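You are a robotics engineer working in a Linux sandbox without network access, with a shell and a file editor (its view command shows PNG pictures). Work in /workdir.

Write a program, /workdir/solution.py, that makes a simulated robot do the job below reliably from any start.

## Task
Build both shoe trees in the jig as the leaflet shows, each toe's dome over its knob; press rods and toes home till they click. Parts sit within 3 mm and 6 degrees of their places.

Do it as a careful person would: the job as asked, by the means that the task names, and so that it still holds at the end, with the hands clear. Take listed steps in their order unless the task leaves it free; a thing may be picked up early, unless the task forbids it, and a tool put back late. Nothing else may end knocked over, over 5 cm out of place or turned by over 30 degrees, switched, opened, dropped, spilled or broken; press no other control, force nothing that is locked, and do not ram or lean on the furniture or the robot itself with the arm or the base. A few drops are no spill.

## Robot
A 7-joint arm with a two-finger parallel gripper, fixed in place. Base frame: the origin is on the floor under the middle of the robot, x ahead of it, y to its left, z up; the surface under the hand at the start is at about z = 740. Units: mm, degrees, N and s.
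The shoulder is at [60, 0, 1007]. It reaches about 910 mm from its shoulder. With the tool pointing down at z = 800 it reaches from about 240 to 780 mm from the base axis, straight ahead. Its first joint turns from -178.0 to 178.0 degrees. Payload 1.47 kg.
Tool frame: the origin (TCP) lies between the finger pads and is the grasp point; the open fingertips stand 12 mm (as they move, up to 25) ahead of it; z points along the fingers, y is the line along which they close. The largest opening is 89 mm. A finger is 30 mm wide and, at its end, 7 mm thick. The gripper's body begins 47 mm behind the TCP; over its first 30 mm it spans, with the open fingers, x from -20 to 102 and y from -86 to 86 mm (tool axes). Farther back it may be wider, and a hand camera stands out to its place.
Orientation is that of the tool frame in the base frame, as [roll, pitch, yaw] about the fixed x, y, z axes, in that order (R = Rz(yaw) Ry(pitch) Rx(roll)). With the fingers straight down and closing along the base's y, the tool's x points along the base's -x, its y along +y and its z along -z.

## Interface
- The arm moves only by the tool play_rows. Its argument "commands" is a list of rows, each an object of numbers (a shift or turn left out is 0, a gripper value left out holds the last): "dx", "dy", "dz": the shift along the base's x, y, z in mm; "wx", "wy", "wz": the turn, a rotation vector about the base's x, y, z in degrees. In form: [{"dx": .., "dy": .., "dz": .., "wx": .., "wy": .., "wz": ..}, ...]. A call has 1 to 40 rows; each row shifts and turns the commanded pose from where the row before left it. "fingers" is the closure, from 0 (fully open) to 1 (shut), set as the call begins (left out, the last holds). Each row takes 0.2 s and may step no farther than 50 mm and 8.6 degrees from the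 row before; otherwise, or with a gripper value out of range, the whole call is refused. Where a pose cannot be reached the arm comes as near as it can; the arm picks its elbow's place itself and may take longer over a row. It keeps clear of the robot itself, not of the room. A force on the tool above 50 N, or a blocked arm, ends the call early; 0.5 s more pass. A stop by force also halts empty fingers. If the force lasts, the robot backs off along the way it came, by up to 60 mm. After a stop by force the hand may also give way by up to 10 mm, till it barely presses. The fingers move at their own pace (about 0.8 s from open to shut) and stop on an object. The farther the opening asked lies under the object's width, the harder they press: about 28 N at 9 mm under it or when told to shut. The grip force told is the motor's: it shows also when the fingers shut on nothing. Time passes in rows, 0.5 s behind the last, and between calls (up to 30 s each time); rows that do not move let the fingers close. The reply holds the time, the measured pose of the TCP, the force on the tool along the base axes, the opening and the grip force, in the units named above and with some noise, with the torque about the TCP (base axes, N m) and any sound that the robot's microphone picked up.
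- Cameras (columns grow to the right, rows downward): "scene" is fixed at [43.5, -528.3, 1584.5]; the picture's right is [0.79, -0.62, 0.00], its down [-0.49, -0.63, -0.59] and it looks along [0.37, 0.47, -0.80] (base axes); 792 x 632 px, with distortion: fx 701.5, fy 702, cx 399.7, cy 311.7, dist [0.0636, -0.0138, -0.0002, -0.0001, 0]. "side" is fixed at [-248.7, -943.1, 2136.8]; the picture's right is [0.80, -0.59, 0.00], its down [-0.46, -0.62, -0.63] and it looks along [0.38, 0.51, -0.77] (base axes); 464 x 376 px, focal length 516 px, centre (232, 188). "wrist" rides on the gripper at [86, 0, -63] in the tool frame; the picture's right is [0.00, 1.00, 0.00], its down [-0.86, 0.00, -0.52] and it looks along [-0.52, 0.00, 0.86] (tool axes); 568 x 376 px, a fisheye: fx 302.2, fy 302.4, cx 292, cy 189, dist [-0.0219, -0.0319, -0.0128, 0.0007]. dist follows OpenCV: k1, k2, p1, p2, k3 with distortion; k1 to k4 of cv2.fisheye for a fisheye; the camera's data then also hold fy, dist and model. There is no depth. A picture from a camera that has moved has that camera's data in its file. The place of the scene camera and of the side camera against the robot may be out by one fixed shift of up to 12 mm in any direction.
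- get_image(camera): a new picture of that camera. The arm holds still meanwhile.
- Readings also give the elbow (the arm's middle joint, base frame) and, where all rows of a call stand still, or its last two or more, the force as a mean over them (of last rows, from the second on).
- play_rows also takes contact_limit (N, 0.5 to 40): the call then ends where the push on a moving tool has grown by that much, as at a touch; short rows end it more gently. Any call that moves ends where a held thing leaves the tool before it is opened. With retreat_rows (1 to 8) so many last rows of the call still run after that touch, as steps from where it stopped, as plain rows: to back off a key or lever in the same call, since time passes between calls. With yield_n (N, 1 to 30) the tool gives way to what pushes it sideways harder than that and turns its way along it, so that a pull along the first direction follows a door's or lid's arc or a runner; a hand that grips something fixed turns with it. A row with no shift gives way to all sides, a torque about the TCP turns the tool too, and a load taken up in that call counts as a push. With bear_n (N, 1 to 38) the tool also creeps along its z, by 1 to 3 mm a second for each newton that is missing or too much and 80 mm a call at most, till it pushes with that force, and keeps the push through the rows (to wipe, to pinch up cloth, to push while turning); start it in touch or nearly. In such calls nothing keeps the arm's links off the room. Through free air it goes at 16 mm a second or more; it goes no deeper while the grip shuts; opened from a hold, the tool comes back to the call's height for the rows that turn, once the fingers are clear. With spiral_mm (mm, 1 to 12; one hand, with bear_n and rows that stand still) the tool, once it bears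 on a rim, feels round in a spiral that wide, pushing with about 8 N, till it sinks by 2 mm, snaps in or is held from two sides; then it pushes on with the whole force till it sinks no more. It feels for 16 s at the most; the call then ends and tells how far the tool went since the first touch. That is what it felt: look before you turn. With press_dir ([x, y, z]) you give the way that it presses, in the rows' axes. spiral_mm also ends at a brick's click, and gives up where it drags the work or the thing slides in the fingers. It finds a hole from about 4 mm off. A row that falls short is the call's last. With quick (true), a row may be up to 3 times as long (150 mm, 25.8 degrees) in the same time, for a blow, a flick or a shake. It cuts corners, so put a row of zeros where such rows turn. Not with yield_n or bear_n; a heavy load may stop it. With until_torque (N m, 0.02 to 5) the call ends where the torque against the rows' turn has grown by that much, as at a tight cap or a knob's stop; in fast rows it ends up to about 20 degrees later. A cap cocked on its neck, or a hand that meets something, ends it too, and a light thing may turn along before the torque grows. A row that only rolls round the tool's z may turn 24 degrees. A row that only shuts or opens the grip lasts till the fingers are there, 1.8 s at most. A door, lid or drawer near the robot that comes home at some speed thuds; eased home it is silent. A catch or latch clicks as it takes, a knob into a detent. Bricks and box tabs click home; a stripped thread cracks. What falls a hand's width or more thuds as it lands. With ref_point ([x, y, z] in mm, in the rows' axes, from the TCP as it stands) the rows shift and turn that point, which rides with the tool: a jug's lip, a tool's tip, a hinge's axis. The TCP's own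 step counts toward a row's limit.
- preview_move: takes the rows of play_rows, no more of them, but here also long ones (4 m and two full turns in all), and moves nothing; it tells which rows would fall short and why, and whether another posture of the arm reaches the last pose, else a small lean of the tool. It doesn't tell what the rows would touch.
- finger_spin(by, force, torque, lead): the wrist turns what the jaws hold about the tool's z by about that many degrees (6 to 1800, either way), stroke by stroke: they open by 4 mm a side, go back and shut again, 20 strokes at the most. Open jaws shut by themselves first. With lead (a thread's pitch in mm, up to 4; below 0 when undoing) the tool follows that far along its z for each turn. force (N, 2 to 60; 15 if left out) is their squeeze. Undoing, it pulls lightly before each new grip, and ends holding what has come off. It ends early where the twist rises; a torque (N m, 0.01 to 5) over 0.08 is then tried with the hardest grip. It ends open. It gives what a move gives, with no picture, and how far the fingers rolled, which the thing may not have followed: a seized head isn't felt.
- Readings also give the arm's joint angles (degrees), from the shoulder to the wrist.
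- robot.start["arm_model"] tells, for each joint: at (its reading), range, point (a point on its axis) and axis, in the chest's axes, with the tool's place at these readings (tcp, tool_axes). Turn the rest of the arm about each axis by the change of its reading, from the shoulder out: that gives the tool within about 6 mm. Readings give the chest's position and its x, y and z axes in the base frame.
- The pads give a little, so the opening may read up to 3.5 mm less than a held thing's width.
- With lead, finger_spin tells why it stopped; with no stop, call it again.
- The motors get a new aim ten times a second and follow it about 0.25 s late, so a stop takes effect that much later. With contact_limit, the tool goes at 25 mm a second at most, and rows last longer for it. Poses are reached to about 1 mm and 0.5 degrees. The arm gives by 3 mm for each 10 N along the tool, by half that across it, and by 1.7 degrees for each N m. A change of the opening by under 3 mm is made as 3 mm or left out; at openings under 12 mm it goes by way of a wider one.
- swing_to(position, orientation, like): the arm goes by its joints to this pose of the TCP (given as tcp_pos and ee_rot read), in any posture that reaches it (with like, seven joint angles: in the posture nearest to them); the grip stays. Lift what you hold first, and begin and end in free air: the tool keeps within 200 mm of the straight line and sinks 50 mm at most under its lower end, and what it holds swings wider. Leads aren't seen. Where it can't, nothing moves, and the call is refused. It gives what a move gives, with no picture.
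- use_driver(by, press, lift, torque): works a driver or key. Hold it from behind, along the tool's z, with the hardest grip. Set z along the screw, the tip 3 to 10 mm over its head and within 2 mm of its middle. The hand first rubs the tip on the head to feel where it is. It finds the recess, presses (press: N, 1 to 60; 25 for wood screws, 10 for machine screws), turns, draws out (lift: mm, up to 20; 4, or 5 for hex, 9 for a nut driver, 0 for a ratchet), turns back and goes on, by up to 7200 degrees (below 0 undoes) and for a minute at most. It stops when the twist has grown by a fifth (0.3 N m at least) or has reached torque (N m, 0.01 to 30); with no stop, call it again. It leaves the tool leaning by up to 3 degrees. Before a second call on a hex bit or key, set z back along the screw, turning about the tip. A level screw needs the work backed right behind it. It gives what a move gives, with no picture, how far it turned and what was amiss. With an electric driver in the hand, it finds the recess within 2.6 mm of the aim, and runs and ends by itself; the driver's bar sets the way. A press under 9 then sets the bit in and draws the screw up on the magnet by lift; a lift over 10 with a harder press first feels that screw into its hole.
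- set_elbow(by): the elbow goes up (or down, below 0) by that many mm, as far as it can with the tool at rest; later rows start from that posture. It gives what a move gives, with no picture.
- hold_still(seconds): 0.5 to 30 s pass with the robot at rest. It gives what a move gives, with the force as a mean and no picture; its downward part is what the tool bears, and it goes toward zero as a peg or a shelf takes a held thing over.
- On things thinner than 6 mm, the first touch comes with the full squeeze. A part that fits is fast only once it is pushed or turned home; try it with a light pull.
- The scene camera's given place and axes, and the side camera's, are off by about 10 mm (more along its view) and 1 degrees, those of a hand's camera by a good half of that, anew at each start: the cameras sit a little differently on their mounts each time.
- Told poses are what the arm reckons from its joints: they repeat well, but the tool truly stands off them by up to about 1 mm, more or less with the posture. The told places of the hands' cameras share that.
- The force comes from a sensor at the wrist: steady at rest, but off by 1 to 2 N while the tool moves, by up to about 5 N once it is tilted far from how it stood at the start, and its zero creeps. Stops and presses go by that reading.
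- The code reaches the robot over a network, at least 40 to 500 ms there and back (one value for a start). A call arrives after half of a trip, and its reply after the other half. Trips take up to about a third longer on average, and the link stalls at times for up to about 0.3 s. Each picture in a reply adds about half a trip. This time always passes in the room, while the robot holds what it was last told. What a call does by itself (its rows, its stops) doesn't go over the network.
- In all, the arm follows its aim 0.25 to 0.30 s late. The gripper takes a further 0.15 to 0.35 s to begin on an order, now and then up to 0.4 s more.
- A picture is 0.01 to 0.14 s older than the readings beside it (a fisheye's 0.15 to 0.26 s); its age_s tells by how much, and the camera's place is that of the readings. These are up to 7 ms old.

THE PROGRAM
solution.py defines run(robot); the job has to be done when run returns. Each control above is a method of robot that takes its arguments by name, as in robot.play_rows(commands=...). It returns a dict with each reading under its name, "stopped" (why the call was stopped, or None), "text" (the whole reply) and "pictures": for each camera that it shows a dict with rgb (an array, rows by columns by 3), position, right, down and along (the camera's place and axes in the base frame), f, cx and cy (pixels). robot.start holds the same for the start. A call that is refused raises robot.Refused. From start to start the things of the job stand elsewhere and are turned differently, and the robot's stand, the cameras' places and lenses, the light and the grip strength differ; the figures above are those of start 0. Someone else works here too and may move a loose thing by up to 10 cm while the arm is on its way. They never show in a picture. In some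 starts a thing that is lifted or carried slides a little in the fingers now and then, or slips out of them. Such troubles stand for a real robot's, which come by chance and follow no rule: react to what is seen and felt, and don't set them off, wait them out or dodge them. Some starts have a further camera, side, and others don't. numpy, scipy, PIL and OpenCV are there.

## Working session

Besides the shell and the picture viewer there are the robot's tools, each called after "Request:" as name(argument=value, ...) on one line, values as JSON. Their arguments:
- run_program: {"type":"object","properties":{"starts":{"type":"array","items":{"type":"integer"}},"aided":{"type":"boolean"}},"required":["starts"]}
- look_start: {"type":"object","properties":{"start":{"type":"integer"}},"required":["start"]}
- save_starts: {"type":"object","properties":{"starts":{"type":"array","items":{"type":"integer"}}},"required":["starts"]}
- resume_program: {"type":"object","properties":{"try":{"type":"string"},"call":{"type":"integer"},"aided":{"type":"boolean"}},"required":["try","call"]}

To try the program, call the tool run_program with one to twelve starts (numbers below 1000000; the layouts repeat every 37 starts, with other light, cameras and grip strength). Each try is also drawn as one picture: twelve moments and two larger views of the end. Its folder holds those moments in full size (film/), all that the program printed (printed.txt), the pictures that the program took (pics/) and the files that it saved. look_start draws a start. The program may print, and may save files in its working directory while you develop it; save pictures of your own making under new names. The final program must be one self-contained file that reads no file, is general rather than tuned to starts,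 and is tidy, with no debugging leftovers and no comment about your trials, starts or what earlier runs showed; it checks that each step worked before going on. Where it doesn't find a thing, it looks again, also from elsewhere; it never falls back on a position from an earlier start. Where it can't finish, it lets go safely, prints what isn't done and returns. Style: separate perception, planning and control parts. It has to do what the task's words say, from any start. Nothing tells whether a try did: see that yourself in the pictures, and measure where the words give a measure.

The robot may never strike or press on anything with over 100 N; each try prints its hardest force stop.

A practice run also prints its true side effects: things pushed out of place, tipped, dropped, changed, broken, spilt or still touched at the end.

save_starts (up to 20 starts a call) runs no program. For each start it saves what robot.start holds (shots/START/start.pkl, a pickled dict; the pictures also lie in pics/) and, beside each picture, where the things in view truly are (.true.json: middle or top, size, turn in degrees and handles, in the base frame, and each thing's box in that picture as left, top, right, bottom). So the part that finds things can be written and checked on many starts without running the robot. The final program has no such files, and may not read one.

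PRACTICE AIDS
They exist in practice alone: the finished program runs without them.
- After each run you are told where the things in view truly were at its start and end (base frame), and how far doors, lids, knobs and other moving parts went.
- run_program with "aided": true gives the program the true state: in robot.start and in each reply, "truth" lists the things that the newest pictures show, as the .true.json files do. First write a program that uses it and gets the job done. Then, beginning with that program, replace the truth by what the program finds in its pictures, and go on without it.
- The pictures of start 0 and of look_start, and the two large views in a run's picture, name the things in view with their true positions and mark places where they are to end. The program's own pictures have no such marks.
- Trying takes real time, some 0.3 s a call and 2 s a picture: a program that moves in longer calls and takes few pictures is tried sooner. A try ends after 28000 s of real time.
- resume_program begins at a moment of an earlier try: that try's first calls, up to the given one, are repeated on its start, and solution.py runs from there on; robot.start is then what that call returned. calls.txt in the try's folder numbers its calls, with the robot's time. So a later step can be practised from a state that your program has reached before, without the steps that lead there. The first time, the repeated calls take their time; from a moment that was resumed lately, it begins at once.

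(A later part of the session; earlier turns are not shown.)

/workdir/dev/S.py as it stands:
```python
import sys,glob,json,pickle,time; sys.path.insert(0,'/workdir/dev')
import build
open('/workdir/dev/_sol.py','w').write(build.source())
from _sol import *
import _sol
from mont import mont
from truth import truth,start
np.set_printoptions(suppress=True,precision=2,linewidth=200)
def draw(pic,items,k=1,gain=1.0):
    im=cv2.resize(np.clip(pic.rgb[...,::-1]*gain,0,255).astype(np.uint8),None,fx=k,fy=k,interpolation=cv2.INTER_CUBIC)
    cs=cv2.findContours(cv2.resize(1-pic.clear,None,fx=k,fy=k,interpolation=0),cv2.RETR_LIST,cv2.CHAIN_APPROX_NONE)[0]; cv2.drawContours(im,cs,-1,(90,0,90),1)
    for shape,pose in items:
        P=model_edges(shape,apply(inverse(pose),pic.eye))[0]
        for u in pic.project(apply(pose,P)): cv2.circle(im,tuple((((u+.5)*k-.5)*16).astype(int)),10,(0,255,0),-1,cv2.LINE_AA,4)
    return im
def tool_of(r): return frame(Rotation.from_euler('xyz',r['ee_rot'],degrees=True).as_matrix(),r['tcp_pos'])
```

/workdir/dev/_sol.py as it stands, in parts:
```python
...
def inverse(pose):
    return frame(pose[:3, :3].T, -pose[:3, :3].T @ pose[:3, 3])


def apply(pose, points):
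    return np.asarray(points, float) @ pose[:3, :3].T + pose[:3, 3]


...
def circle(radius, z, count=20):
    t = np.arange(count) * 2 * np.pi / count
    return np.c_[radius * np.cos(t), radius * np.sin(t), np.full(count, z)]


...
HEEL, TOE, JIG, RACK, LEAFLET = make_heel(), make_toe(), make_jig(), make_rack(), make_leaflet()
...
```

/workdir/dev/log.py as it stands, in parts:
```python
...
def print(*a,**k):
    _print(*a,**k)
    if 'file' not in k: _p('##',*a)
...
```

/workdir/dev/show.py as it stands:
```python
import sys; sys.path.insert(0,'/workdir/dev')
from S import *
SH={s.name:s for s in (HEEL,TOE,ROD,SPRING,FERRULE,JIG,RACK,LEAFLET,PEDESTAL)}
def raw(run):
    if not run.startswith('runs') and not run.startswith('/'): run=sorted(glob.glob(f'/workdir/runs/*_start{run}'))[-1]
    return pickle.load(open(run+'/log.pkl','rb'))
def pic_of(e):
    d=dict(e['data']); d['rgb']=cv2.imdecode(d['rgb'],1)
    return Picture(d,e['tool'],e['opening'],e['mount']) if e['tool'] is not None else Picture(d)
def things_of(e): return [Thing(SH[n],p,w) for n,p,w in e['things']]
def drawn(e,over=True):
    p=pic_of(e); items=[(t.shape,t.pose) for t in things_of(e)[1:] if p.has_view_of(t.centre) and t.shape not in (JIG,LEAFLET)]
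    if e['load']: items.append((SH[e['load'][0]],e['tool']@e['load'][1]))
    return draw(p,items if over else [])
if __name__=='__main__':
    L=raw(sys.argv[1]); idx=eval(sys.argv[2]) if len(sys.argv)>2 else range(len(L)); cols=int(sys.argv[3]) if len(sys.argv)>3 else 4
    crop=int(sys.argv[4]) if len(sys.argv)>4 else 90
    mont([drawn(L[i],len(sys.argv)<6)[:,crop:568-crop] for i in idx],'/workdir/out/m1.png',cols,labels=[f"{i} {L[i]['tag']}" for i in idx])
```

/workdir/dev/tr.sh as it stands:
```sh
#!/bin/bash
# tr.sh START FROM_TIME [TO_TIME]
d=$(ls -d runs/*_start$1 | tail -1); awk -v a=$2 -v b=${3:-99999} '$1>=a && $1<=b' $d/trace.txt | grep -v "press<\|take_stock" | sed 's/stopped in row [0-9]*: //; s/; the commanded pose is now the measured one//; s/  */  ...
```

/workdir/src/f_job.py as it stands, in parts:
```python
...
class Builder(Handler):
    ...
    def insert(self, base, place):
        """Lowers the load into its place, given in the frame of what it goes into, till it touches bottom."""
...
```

Request:
run_program(starts=[1,22,24,14,7], aided=true)

```text
start 1: the program ran to its end; ended at 853 s after 459 calls; force stops 0; side effects: none; picture: runs/017_start1/film.png
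truly, at the start (base frame, mm): heel block middle [541.0, 117.0, 775.0], turned 173.0 degrees; coil spring middle [633.0, -269.0, 790.0], turned 88.0 degrees; spring ferrule middle [555.0, -146.0, 746.0], turned 156.0 degrees; coil spring middle [632.0, -309.0, 790.0], turned 88.0 degrees; spring ferrule middle [643.0, -211.0, 746.0], turned -139.0 degrees; heel block middle [576.0, 284.0, 775.0], turned -168.0 degrees; coil spring middle [631.0, -349.0, 790.0], turned 88.0 degrees; spring ferrule middle [552.0, -321.0, 746.0], turned -114.0 degrees; coil spring middle [630.0, -389.0, 790.0], turned 88.0 degrees; spring ferrule middle [579.0, -391.0, 746.0], turned 67.0 degrees; brass rod middle [681.0, -270.0, 799.0], turned 88.0 degrees; brass rod middle [680.0, -310.0, 799.0], turned 88.0 degrees; toe block middle [773.0, 370.0, 755.0], turned -157.0 degrees; brass rod middle [679.0, -350.0, 799.0], turned 88.0 degrees; brass rod middle [678.0, -390.0, 799.0], turned 88.0 degrees; toe block middle [764.0, 110.0, 755.0], turned -6.0 degrees
truly, at the end (base frame, mm): heel block middle [641.0, 26.0, 791.0], turned -92.0 degrees; coil spring middle [650.0, -139.0, 848.0], turned -72.0 degrees; spring ferrule middle [650.0, 11.0, 877.0], turned -160.0 degrees; coil spring middle [649.0, 11.0, 848.0], turned -47.0 degrees; heel block middle [641.0, -124.0, 791.0], turned -91.0 degrees; coil spring middle [651.0, -110.0, 848.0], turned 106.0 degrees; coil spring middle [651.0, 39.0, 848.0], turned -25.0 degrees; brass rod middle [650.0, -139.0, 855.0], turned -32.0 degrees; brass rod middle [650.0, -111.0, 855.0], turned 1.0 degrees; toe block middle [647.0, 26.0, 946.0], turned -92.0 degrees; brass rod middle [649.0, 12.0, 855.0], turned 90.0 degrees; brass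 rod middle [650.0, 40.0, 855.0], turned -165.0 degrees; toe block middle [648.0, -125.0, 946.0], turned -91.0 degrees; shoe tree jig middle [650.0, -50.0, 765.0], turned -90.0 degrees
Both shoe trees are built.

start 22: the program ran to its end; ended at 943 s after 450 calls; force stops 0; side effects: none; picture: runs/017_start22/film.png
truly, at the start (base frame, mm): heel block middle [186.0, 521.0, 775.0], turned 99.0 degrees; coil spring middle [612.0, 249.0, 790.0], turned 113.0 degrees; spring ferrule middle [689.0, 355.0, 746.0], turned -167.0 degrees; coil spring middle [627.0, 213.0, 790.0], turned 113.0 degrees; spring ferrule middle [757.0, 258.0, 746.0], turned -143.0 degrees; heel block middle [238.0, 374.0, 775.0], turned 47.0 degrees; coil spring middle [643.0, 176.0, 790.0], turned 113.0 degrees; spring ferrule middle [414.0, 288.0, 746.0], turned -89.0 degrees; coil spring middle [658.0, 139.0, 790.0], turned 113.0 degrees; spring ferrule middle [354.0, 320.0, 746.0], turned 33.0 degrees; brass rod middle [656.0, 268.0, 799.0], turned 113.0 degrees; brass rod middle [672.0, 231.0, 799.0], turned 113.0 degrees; toe block middle [329.0, 581.0, 755.0], turned -86.0 degrees; brass rod middle [687.0, 194.0, 799.0], turned 113.0 degrees; brass rod middle [702.0, 157.0, 799.0], turned 113.0 degrees; toe block middle [167.0, 771.0, 755.0], turned 66.0 degrees
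truly, at the end (base frame, mm): heel block middle [400.0, 436.0, 791.0], turned -46.0 degrees; coil spring middle [416.0, 432.0, 848.0], turned -29.0 degrees; spring ferrule middle [417.0, 432.0, 877.0], turned -21.0 degrees; coil spring middle [397.0, 452.0, 848.0], turned -21.0 degrees; spring ferrule middle [397.0, 452.0, 877.0], turned -32.0 degrees; heel block middle [507.0, 329.0, 791.0], turned -44.0 degrees; coil spring middle [504.0, 345.0, 848.0], turned -27.0 degrees; spring ferrule middle [503.0, 345.0, 877.0], turned 113.0 degrees; coil spring middle [524.0, 325.0, 848.0], turned -28.0 degrees; spring ferrule middle [523.0, 325.0, 877.0], turned 65.0 degrees; brass rod middle [417.0, 432.0, 855.0], turned -1.0 degrees; brass rod middle [523.0, 326.0, 855.0], turned -29.0 degrees; toe block middle [512.0, 334.0, 946.0], turned -44.0 degrees; brass rod middle [503.0, 345.0, 855.0], turned -15.0 degrees; brass rod middle [397.0, 452.0, 855.0], turned -15.0 degrees; toe block middle [405.0, 440.0, 946.0], turned -45.0 degrees
Both shoe trees are built.

start 24: the program ran to its end; ended at 1616 s after 848 calls; force stops 1, the hardest at 52 N; side effects: st toe1 on the floor; picture: runs/017_start24/film.png
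truly, at the start (base frame, mm): heel block middle [248.0, 544.0, 775.0], turned 59.0 degrees; coil spring middle [602.0, 264.0, 790.0], turned 144.0 degrees; spring ferrule middle [645.0, 500.0, 746.0], turned -19.0 degrees; coil spring middle [634.0, 240.0, 790.0], turned 144.0 degrees; spring ferrule middle [562.0, 128.0, 746.0], turned 17.0 degrees; heel block middle [336.0, 675.0, 775.0], turned -97.0 degrees; coil spring middle [667.0, 216.0, 790.0], turned 144.0 degrees; spring ferrule middle [633.0, 380.0, 746.0], turned -115.0 degrees; coil spring middle [699.0, 193.0, 790.0], turned 144.0 degrees; spring ferrule middle [503.0, 278.0, 746.0], turned -61.0 degrees; brass rod middle [631.0, 302.0, 799.0], turned 144.0 degrees; brass rod middle [663.0, 279.0, 799.0], turned 144.0 degrees; toe block middle [90.0, 506.0, 755.0], turned -2.0 degrees; brass rod middle [695.0, 255.0, 799.0], turned 144.0 degrees; brass rod middle [727.0, 231.0, 799.0], turned 144.0 degrees; toe block middle [250.0, 789.0, 755.0], turned -49.0 degrees
truly, at the end (base frame, mm): heel block middle [470.0, 365.0, 791.0], turned -48.0 degrees; coil spring middle [486.0, 361.0, 848.0], turned -31.0 degrees; spring ferrule middle [361.0, 487.0, 877.0], turned 109.0 degrees; coil spring middle [361.0, 488.0, 848.0], turned 22.0 degrees; heel block middle [365.0, 471.0, 791.0], turned -44.0 degrees; coil spring middle [381.0, 469.0, 848.0], turned -28.0 degrees; spring ferrule middle [468.0, 381.0, 877.0], turned -74.0 degrees; coil spring middle [468.0, 382.0, 848.0], turned 154.0 degrees; spring ferrule middle [381.0, 468.0, 877.0], turned -74.0 degrees; brass rod middle [468.0, 382.0, 855.0], turned -3.0 degrees; brass rod middle [486.0, 361.0, 855.0], turned 11.0 degrees; toe block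 middle [475.0, 370.0, 946.0], turned -46.0 degrees; brass rod middle [381.0, 468.0, 855.0], turned 46.0 degrees; brass rod middle [361.0, 488.0, 855.0], turned -56.0 degrees; toe block middle [9.0, 360.0, 15.0], turned 84.0 degrees; shoe tree jig middle [424.0, 424.0, 765.0], turned -45.0 degrees
Trouble with a toe: it slipped in the fingers.
Trouble with a toe: none was found.
Trouble with a toe: none was found.
Trouble with a toe: none was found.
Trouble with a toe: none was found.
Trouble with a toe: none was found.
Trouble with a toe: none was found.
Trouble with a toe: none was found.
Trouble with a toe: none was found.
Trouble with a toe: none was found.
Trouble with a toe: none was found.
Stopped, as a toe could not be built in. Not done: the toes.

start 14: the program ran to its end; ended at 915 s after 484 calls; force stops 0; side effects: none; picture: runs/017_start14/film.png
truly, at the start (base frame, mm): heel block middle [71.0, 793.0, 775.0], turned 176.0 degrees; coil spring middle [489.0, 281.0, 790.0], turned 142.0 degrees; spring ferrule middle [373.0, 198.0, 746.0], turned -42.0 degrees; coil spring middle [521.0, 256.0, 790.0], turned 142.0 degrees; spring ferrule middle [631.0, 310.0, 746.0], turned 167.0 degrees; heel block middle [6.0, 618.0, 775.0], turned 93.0 degrees; coil spring middle [552.0, 232.0, 790.0], turned 142.0 degrees; spring ferrule middle [284.0, 276.0, 746.0], turned 130.0 degrees; coil spring middle [584.0, 207.0, 790.0], turned 142.0 degrees; spring ferrule middle [377.0, 244.0, 746.0], turned -130.0 degrees; brass rod middle [519.0, 319.0, 799.0], turned 142.0 degrees; brass rod middle [551.0, 294.0, 799.0], turned 142.0 degrees; toe block middle [146.0, 542.0, 755.0], turned 85.0 degrees; brass rod middle [582.0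, 269.0, 799.0], turned 142.0 degrees; brass rod middle [613.0, 244.0, 799.0], turned 142.0 degrees; toe block middle [266.0, 695.0, 755.0], turned 105.0 degrees
truly, at the end (base frame, mm): heel block middle [293.0, 471.0, 791.0], turned -47.0 degrees; coil spring middle [290.0, 488.0, 848.0], turned -25.0 degrees; spring ferrule middle [397.0, 380.0, 877.0], turned 3.0 degrees; coil spring middle [310.0, 467.0, 848.0], turned -28.0 degrees; spring ferrule middle [417.0, 362.0, 877.0], turned -147.0 degrees; heel block middle [401.0, 364.0, 791.0], turned -43.0 degrees; coil spring middle [397.0, 381.0, 848.0], turned -23.0 degrees; spring ferrule middle [291.0, 487.0, 877.0], turned 143.0 degrees; coil spring middle [417.0, 361.0, 848.0], turned 155.0 degrees; spring ferrule middle [310.0, 467.0, 877.0], turned -116.0 degrees; brass rod middle [310.0, 467.0, 855.0], turned -136.0 degrees; brass rod middle [417.0, 361.0, 855.0], turned -14.0 degrees; toe block middle [405.0, 369.0, 946.0], turned -44.0 degrees; brass rod middle [397.0, 381.0, 855.0], turned -178.0 degrees; brass rod middle [291.0, 488.0, 855.0], turned -2.0 degrees; toe block middle [299.0, 476.0, 946.0], turned -47.0 degrees
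Trouble with a heel: it slipped in the fingers.
Trouble with a toe: it is not where it was.
Both shoe trees are built.

start 7: the program ran to its end; ended at 843 s after 421 calls; force stops 0; side effects: none; picture: runs/017_start7/film.png
truly, at the start (base frame, mm): heel block middle [558.0, 206.0, 775.0], turned 61.0 degrees; coil spring middle [434.0, -221.0, 790.0], turned 92.0 degrees; spring ferrule middle [302.0, 66.0, 746.0], turned -128.0 degrees; coil spring middle [436.0, -261.0, 790.0], turned 92.0 degrees; spring ferrule middle [378.0, -428.0, 746.0], turned 8.0 degrees; heel block middle [405.0, 343.0, 775.0], turned 9.0 degrees; coil spring middle [437.0, -301.0, 790.0], turned 92.0 degrees; spring ferrule middle [276.0, -290.0, 746.0], turned 92.0 degrees; coil spring middle [439.0, -341.0, 790.0], turned 92.0 degrees; spring ferrule middle [340.0, -70.0, 746.0], turned -172.0 degrees; brass rod middle [482.0, -219.0, 799.0], turned 92.0 degrees; brass rod middle [484.0, -259.0, 799.0], turned 92.0 degrees; toe block middle [362.0, 243.0, 755.0], turned 92.0 degrees; brass rod middle [485.0, -299.0, 799.0], turned 92.0 degrees; brass rod middle [487.0, -339.0, 799.0], turned 92.0 degrees; toe block middle [416.0, 475.0, 755.0], turned 35.0 degrees
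truly, at the end (base frame, mm): heel block middle [441.0, 76.0, 791.0], turned -91.0 degrees; coil spring middle [451.0, -61.0, 848.0], turned -74.0 degrees; coil spring middle [450.0, 62.0, 848.0], turned -74.0 degrees; heel block middle [441.0, -75.0, 791.0], turned -90.0 degrees; coil spring middle [450.0, 89.0, 848.0], turned -23.0 degrees; coil spring middle [451.0, -89.0, 848.0], turned -74.0 degrees; brass rod middle [450.0, 61.0, 855.0], turned -91.0 degrees; brass rod middle [451.0, -89.0, 855.0], turned -46.0 degrees; toe block middle [448.0, -75.0, 946.0], turned -90.0 degrees; brass rod middle [451.0, -61.0, 855.0], turned -44.0 degrees; brass rod middle [450.0, 89.0, 855.0], turned 149.0 degrees; toe block middle [448.0, 76.0, 946.0], turned -91.0 degrees; shoe tree jig middle [450.0, 0.0, 765.0], turned -90.0 degrees
Trouble with a heel: it slipped in the fingers.
Trouble with a ferrule: it was not between the fingers.
Both shoe trees are built.
```

```bash
cd /workdir; grep -n "##" runs/017_start24/trace.txt | head -3; t=$(grep "##" runs/017_start24/trace.txt | head -1 | cut -d' ' -f1); W=190 dev/tr.sh 24 $((t-130)) $((t+40)) | head -70
```

```text
264:725 ## Trouble with a toe: it slipped in the fingers.
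306:900 ## Trouble with a toe: none was found.
317:996 ## Trouble with a toe: none was found.
595 feel<insert [466.8 381.7 896.7] F [-0.3 0.6 0.1] w 14.8 TOUCH 
595 inserted [ 0.3 -0.5 -0.5] w 14.8 tilt 0.2
599 #70 confirm<stands ferrule [-0. 0.1 -0.3 0. -0. 0. -0.1] 0.95 28
599 approach ferrule [502.3 277.1 745.8] cost 2.1 final True w 16 z [-0. -0. -1.]
604 #71 confirm<approach ferrule [-0.7 -0.2 -0. 0. -0. -0. -0.2] 1.0 32
612 #72 confirm<take ferrule [ 0. -0.3 -0. -0. 0. 0.1 -0.3] 0.96 48
614 set_opening<grip [501.4 276.7 765.9] F [-0.1 0.9 -0.5] w 15.6 
616 truth-est(tool) [-1. 0.4 -0.3] tilt 0 0.0
616 #73 inspect<take ferrule [-0.1 -0.5 -0. 0. 0. -0. -0.3] 1.0 17
616 #73 inspect<take ferrule [-0.1 -0.5 -0. 0. 0. -0. -0.3] 1.0 17
621 truth-est(tool) [-0.4 0.8 -0.3] tilt 0 0.2
621 #74 inspect<insert ferrule [-0.1 0.3 -0.1 -0. 0. -0. -0.1] 0.89 16
621 #74 inspect<insert ferrule [-0.1 0.3 -0.1 -0. 0. -0. -0.1] 0.89 16
621 #74 confirm<insert heel [-0.2 0.1 -0. -0. -0. 0.8 -0. ] 0.9 78
632 feel<insert [381.2 468.1 896.7] F [0.1 0.6 0.2] w 15.6 TOUCH 
632 inserted [-0.1 -0.5 -0. ] w 15.6 tilt 0.2
636 #75 confirm<stands ferrule [ 0.4 -0.1 0.3 -0. 0. 0. -0.2] 0.96 24
636 approach ferrule [643. 498.7 745.7] cost 2.7 final True w 16 z [ 0.3 0.1 -0.9]
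642 #76 confirm<approach ferrule [ 1.7 -0.1 -0. 0. 0. -0. -0.2] 1.0 31
650 #77 confirm<take ferrule [ 0.6 0. -0. -0. -0. -0.1 -0. ] 0.69 45
653 set_opening<grip [645. 498.4 769. ] F [-0.5 0.2 -0.4] w 15.6 
654 truth-est(tool) [ 0.5 -1.3 -0.4] tilt 0 0.0
654 #78 inspect<take ferrule [ 0.3 0.2 0.3 -0. -0. -0. -0.2] 1.0 17
654 #78 inspect<take ferrule [ 0.3 0.2 0.3 -0. -0. -0. -0.2] 1.0 17
660 truth-est(tool) [-0.2 0.2 -0.6] tilt 0 0.4
660 #79 inspect<insert ferrule [ 0. 0. 0.1 0. -0. 0. -0.1] 1.0 17
660 #79 inspect<insert ferrule [ 0. 0. 0.1 0. -0. 0. -0.1] 1.0 17
660 #79 confirm<insert heel [-1.9 0.7 0. -0. 0. 0.4 0.4] 0.84 38
666 feel<insert [359.4 488.2 938.1] F [-0.3 0.7 0.6] w 15.6 TOUCH 
668 truth-est(tool) [ 0.4 0.1 -0.4] tilt 0 0.1
668 #80 inspect<insert ferrule [ 0. -0. 0. 0. -0. 0. -0.1] 0.97 17
668 #80 inspect<insert ferrule [ 0. -0. 0. 0. -0. 0. -0.1] 0.97 17
668 #80 confirm<insert heel [-0.6 0.5 0. -0. 0. 0.8 0.3] 0.88 38
673 feel<insert [358.3 488.7 938.3] F [-0.3 0.7 0.4] w 15.6 TOUCH 
675 truth-est(tool) [-0.2 0.8 -0.8] tilt 1 0.7
675 #81 inspect<insert ferrule [-0. 0.1 0. -0. -0. -0. -0.1] 1.0 16
675 #81 inspect<insert ferrule [-0. 0.1 0. -0. -0. -0. -0.1] 1.0 17
675 #81 confirm<insert heel [-0.3 0.3 0. -0. 0. 0.4 0.2] 0.79 37
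686 feel<insert [359.9 486.9 900.2] F [0. 1. 0.7] w 15.6 TOUCH 
686 inserted [-2.5 -0. -0.4] w 15.6 tilt 0.3
690 #82 confirm<stands ferrule [ 2.1 -1.7 1.4 -0. -0. 0. -0.3] 0.97 27
690 approach toe [250.2 787.5 753.7] cost 5.0 final False w 77 z [ 0.4 0.4 -0.8]
703 #83 confirm<approach toe [ 1.3 0.5 0.1 0.8 0.2 0.2 -0. ] 0.99 305
711 #84 confirm<take toe [-0.1 0.1 0. 0.1 -0. -0.1 0. ] 0.92 224
714 set_opening<grip [254. 789.1 770.5] F [-0.3 0.5 -0.4] w 76.4 
716 truth-est(tool) [-0.9 2.2 -0.5] tilt 103 103.1
716 #85 inspect<take toe [ 0. 1. 0.7 -0.1 -0.4 -0.3 -0. ] 0.94 194
716 #85 inspect<take toe [ 0. 1.1 0.8 -0.1 -0.4 -0.3 0. ] 0.95 192
716 put_down [ 12.5 674.6 740. ] [0. 0. 1.] z [-0.9 0.2 -0.3]
725 travel<put_down [ 28.2 687.3 925.3] F [-0.1 1.4 -0.3] w 37.2 the held thing left the tool thud, thud
725 !travel it slipped in the fingers [ 25.7 672.2 826.9] [-0.9 0.2 -0.3]
725 ## Trouble with a toe: it slipped in the fingers.
```

View /workdir/runs/017_start24/film.png

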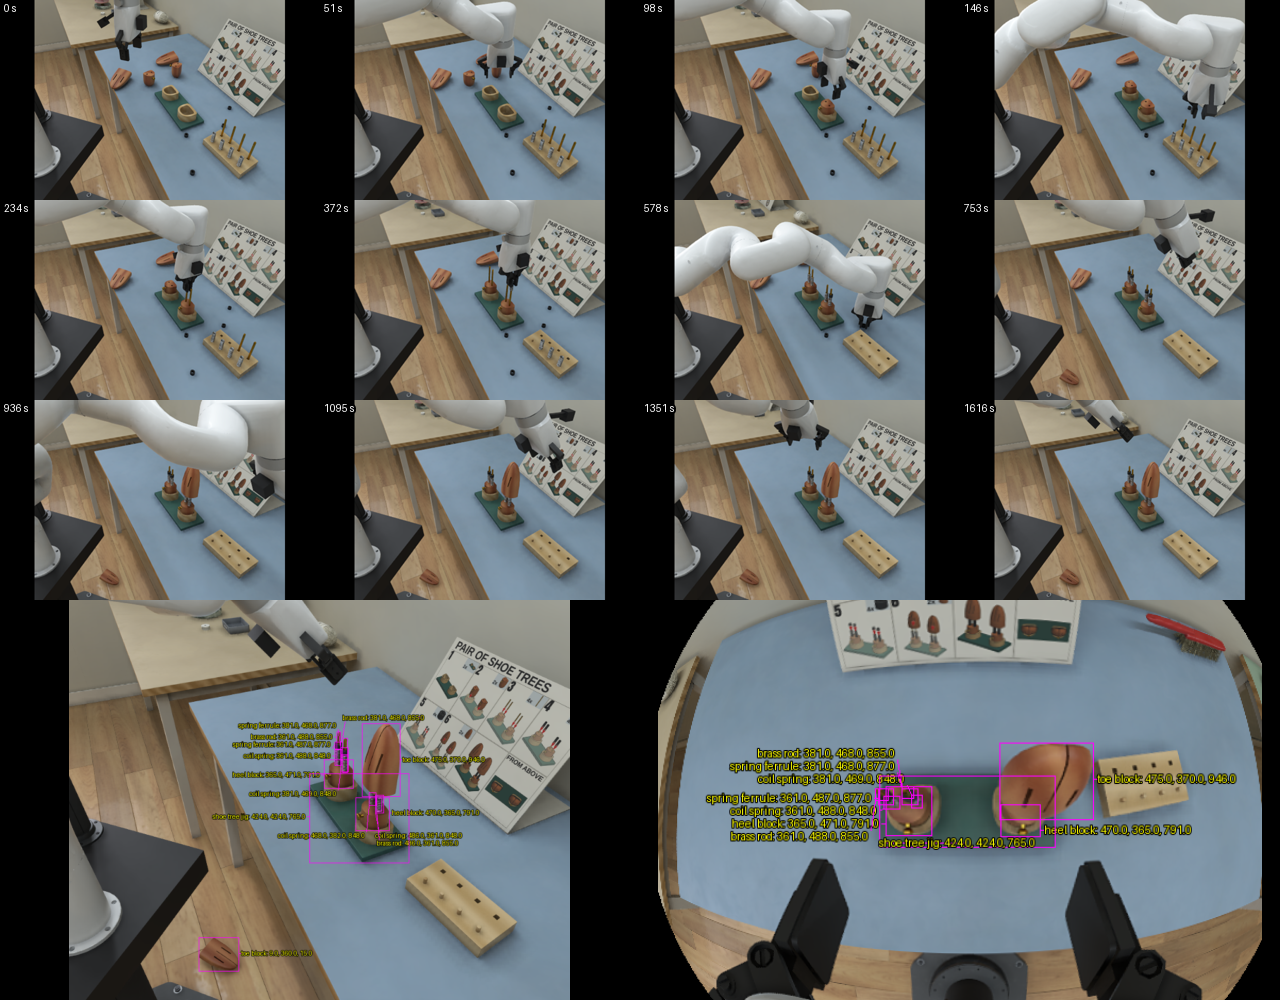

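```bash
cd /workdir; grep -n "above\|blocked\|50 N\|!travel" runs/017_start*/trace.txt | cut -c1-230 | head -20; grep "left the tool" runs/017_start*/trace.txt | cut -c1-120; grep -h "put_down \[" runs/017*/trace.txt | cut -c1-100; cat > /tmp/t1.py <<'EOF'
import sys; sys.path.insert(0,'/workdir/dev')
from show import *
ims=[]
for s in (1,22,24,14,7,3,29,10):
    L=raw(str(s)); e=L[12]; T=things_of(e); J=[t for t in T if t.shape is JIG][0]
    H=apply(inverse(J.pose),np.c_[e['table'][:,0],np.full(len(e['table']),740)])
    print(s,'table in jig',H.min(0)[:2].round(),H.max(0)[:2].round(),'shoulder',apply(inverse(J.pose),T[0].pose[:3,3])[:2].round(),'leaflet',[apply(inverse(J.pose),t.pose[:3,3])[:2].round() for t in T if t.shape is LEAFLET])
    im=np.full((420,400,3),255,np.uint8); px=lambda p:(np.c_[200-p[:,0]/3,170+p[:,1]/3]).astype(np.int32)
    cv2.polylines(im,[px(H)],True,(200,100,0),1)
    for t in T:
        for pose,half in t.boxes:
            c=apply(inverse(J.pose)@pose,np.array(list(itertools.product(*[(-h,h) for h in half])))); cv2.polylines(im,[cv2.convexHull(px(c))],True,(0,0,0),1)
    sh=px(apply(inverse(J.pose),T[0].pose[:3,3])[None])[0]
    for r in (330,520,680): cv2.circle(im,tuple(map(int,sh)),r//3,(180,180,180),1)
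    ims.append(im)
cv2.imwrite('/workdir/out/m1.png',np.vstack([np.hstack(ims[:4]),np.hstack(ims[4:])]))
EOF
python3 /tmp/t1.py
```

```text
runs/017_start24/trace.txt:263:725   !travel it slipped in the fingers [ 25.7 672.2 826.9] [-0.9  0.2 -0.3]
runs/017_start24/trace.txt:271:808   !travel there is no clear way [ 107.2  706.  1081.4] [ 0.5  0.  -0.9]
runs/017_start24/trace.txt:307:906   !travel the arm was held up on its way [494.4 388.2 944.4] [ 0.2  0.2 -1. ]
runs/017_start24/trace.txt:309:908   !travel the arm was held up on its way [478.7 393.4 944.4] [-0.1  0.2 -1. ]
runs/017_start24/trace.txt:310:912   !travel the arm was held up on its way [497.8 372.  944.4] [ 0.2 -0.1 -1. ]
runs/017_start24/trace.txt:311:920   !travel the arm was held up on its way [466.4 382.4 944.4] [-0.2  0.1 -1. ]
runs/017_start24/trace.txt:312:930   !travel the arm was held up on its way [485.5 361.  944.4] [ 0.1 -0.2 -1. ]
runs/017_start24/trace.txt:315:996   !travel there is no clear way [ 107.2  706.  1081.4] [ 0.5  0.  -0.9]
runs/017_start24/trace.txt:320:1073   !travel there is no clear way [ 107.2  706.  1081.4] [ 0.5  0.  -0.9]
runs/017_start24/trace.txt:325:1150   !travel there is no clear way [ 107.2  706.  1081.4] [ 0.5  0.  -0.9]
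runs/017_start24/trace.txt:330:1227   !travel there is no clear way [ 107.2  706.  1081.4] [ 0.5  0.  -0.9]
runs/017_start24/trace.txt:335:1304   !travel there is no clear way [ 107.2  706.  1081.4] [ 0.5  0.  -0.9]
runs/017_start24/trace.txt:340:1381   !travel there is no clear way [ 107.2  706.  1081.4] [ 0.5  0.  -0.9]
runs/017_start24/trace.txt:345:1458   !travel there is no clear way [ 107.2  706.  1081.4] [ 0.5  0.  -0.9]
runs/017_start24/trace.txt:350:1535   !travel there is no clear way [ 107.2  706.  1081.4] [ 0.5  0.  -0.9]
runs/017_start24/trace.txt:355:1612   !travel there is no clear way [ 107.2  706.  1081.4] [ 0.5  0.  -0.9]
runs/017_start7/trace.txt:12:36   !travel there is no clear way [417.8  -2.6 906.8] [ 0.5 -0.  -0.9]
runs/017_start24/trace.txt:725    travel<put_down [ 28.2 687.3 925.3] F [-0.1  1.4 -0.3] w 37.2 stopped in row 26: the h
610 put_down [559.9 164.5 773.5] [ 0.  -1.  -0.2] z [-0.2 -0.2 -1. ]
624    feel<put_down [560.6 201.9 773.7] F [-1.2  0.6  0.5] w 78.4 stopped in row 12: TOUCH 
643 put_down [557.7 426.5 740. ] [0. 0. 1.] z [ 0.8 -0.5 -0.3]
655    feel<put_down [547.2 433.1 795.5] F [ 1.2 -0.1  0.6] w 75.9 stopped in row 12: TOUCH 
750 put_down [612.4 194.9 773.5] [ 0.  -1.  -0.2] z [ 0.1  0.3 -1. ]
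761    feel<put_down [581.6 212.2 773.8] F [1.3 0.4 0.9] w 78.0 stopped in row 13: TOUCH 
786 put_down [585.8 422.9 740. ] [ 0. -0.  1.] z [-0.3  0.9 -0.3]
799    feel<put_down [589.5 411.7 795.4] F [3.8 1.7 1.5] w 76.4 stopped in row 12: TOUCH 
70 put_down [-12.6 650.1 810. ] [ 0. -0.  1.] z [ 0.  0. -1.]
79    feel<put_down [ -8.2 650.4 824.7] F [-0.2 -0.3  0.6] w 54.1 stopped in row 11: TOUCH 
152 put_down [-12.6 674.7 810. ] [-0.  0.  1.] z [-0.3  0.1 -0.9]
163    feel<put_down [ -5.4 673.5 807. ] F [-0.1 -0.4  0.4] w 53.6 stopped in row 12: TOUCH 
698 put_down [709.9  97.6 740. ] [-0. -0.  1.] z [ 0.   0.9 -0.3]
715    feel<put_down [709.4  83.3 797.7] F [-0.1  0.   0.9] w 76.4 stopped in row 12: TOUCH 
807 put_down [162.4 544.8 773.5] [-0.  -1.  -0.2] z [-0.2 -0.2 -1. ]
822    feel<put_down [133.  563.2 775.3] F [-0.3 -0.2  0.1] w 78.0 stopped in row 11: TOUCH 
848 put_down [157.4 649.7 740. ] [0. 0. 1.] z [ 0.9  0.2 -0.3]
862    feel<put_down [144.5 648.7 796.5] F [-0.1 -0.2  0.4] w 76.4 stopped in row 12: TOUCH 
700 put_down [734.1  -2.3 740. ] [-0.  0.  1.] z [ 0.3  0.9 -0.3]
722    feel<put_down [729.3 -14.  796.8] F [-1.3  1.   0.3] w 76.5 stopped in row 11: TOUCH 
826 put_down [262.5 494.7 773.5] [-0.  -1.  -0.2] z [ 0.3 -0.5 -0.8]
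843    feel<put_down [230.8 514.5 775.3] F [0.2 0.6 0.2] w 78.1 stopped in row 12: TOUCH 
866 put_down [ 87.5 649.6 740. ] [0. 0. 1.] z [-0.9  0.2 -0.3]
880    feel<put_down [100.2 646.9 796.2] F [-0.6  0.5 -0.3] w 76.5 stopped in row 11: TOUCH 
716 put_down [ 12.5 674.6 740. ] [0. 0. 1.] z [-0.9  0.2 -0.3]
725    travel<put_down [ 28.2 687.3 925.3] F [-0.1  1.4 -0.3] w 37.2 stopped in row 26: the held thi
830 put_down [157.5 574.6 740. ] [0. 0. 1.] z [ 0.7  0.1 -0.7]
847    feel<put_down [145.2 573.2 797.9] F [-0.5  0.  -0.3] w 76.4 stopped in row 13: TOUCH 
108 put_down [585.1 247.5 810. ] [-0. -0.  1.] z [ 0. -0. -1.]
118    feel<put_down [584.7 243.6 826.1] F [ 0.  -0.4 -0.2] w 53.7 stopped in row 10: TOUCH 
1 table in jig [-689. -419.] [684. 207.] shoulder [ 50. 590.] leaflet [array([-114., -237.])]
22 table in jig [-690. -413.] [688. 212.] shoulder [  6. 558.] leaflet [array([  86., -215.])]
24 table in jig [-680. -427.] [691. 211.] shoulder [-42. 557.] leaflet [array([  26., -262.])]
14 table in jig [-688. -453.] [686. 213.] shoulder [-93. 507.] leaflet [array([ -18., -242.])]
7 table in jig [-690. -460.] [685. 207.] shoulder [ -0. 390.] leaflet [array([-123., -225.])]
3 table in jig [-687. -426.] [690. 214.] shoulder [  7. 508.] leaflet [array([ 145., -178.])]
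29 table in jig [-690. -418.] [685. 212.] shoulder [  7. 508.] leaflet [array([  63., -221.])]
10 table in jig [-688. -463.] [687. 204.] shoulder [ 57. 558.] leaflet [array([ -45., -255.])]
```

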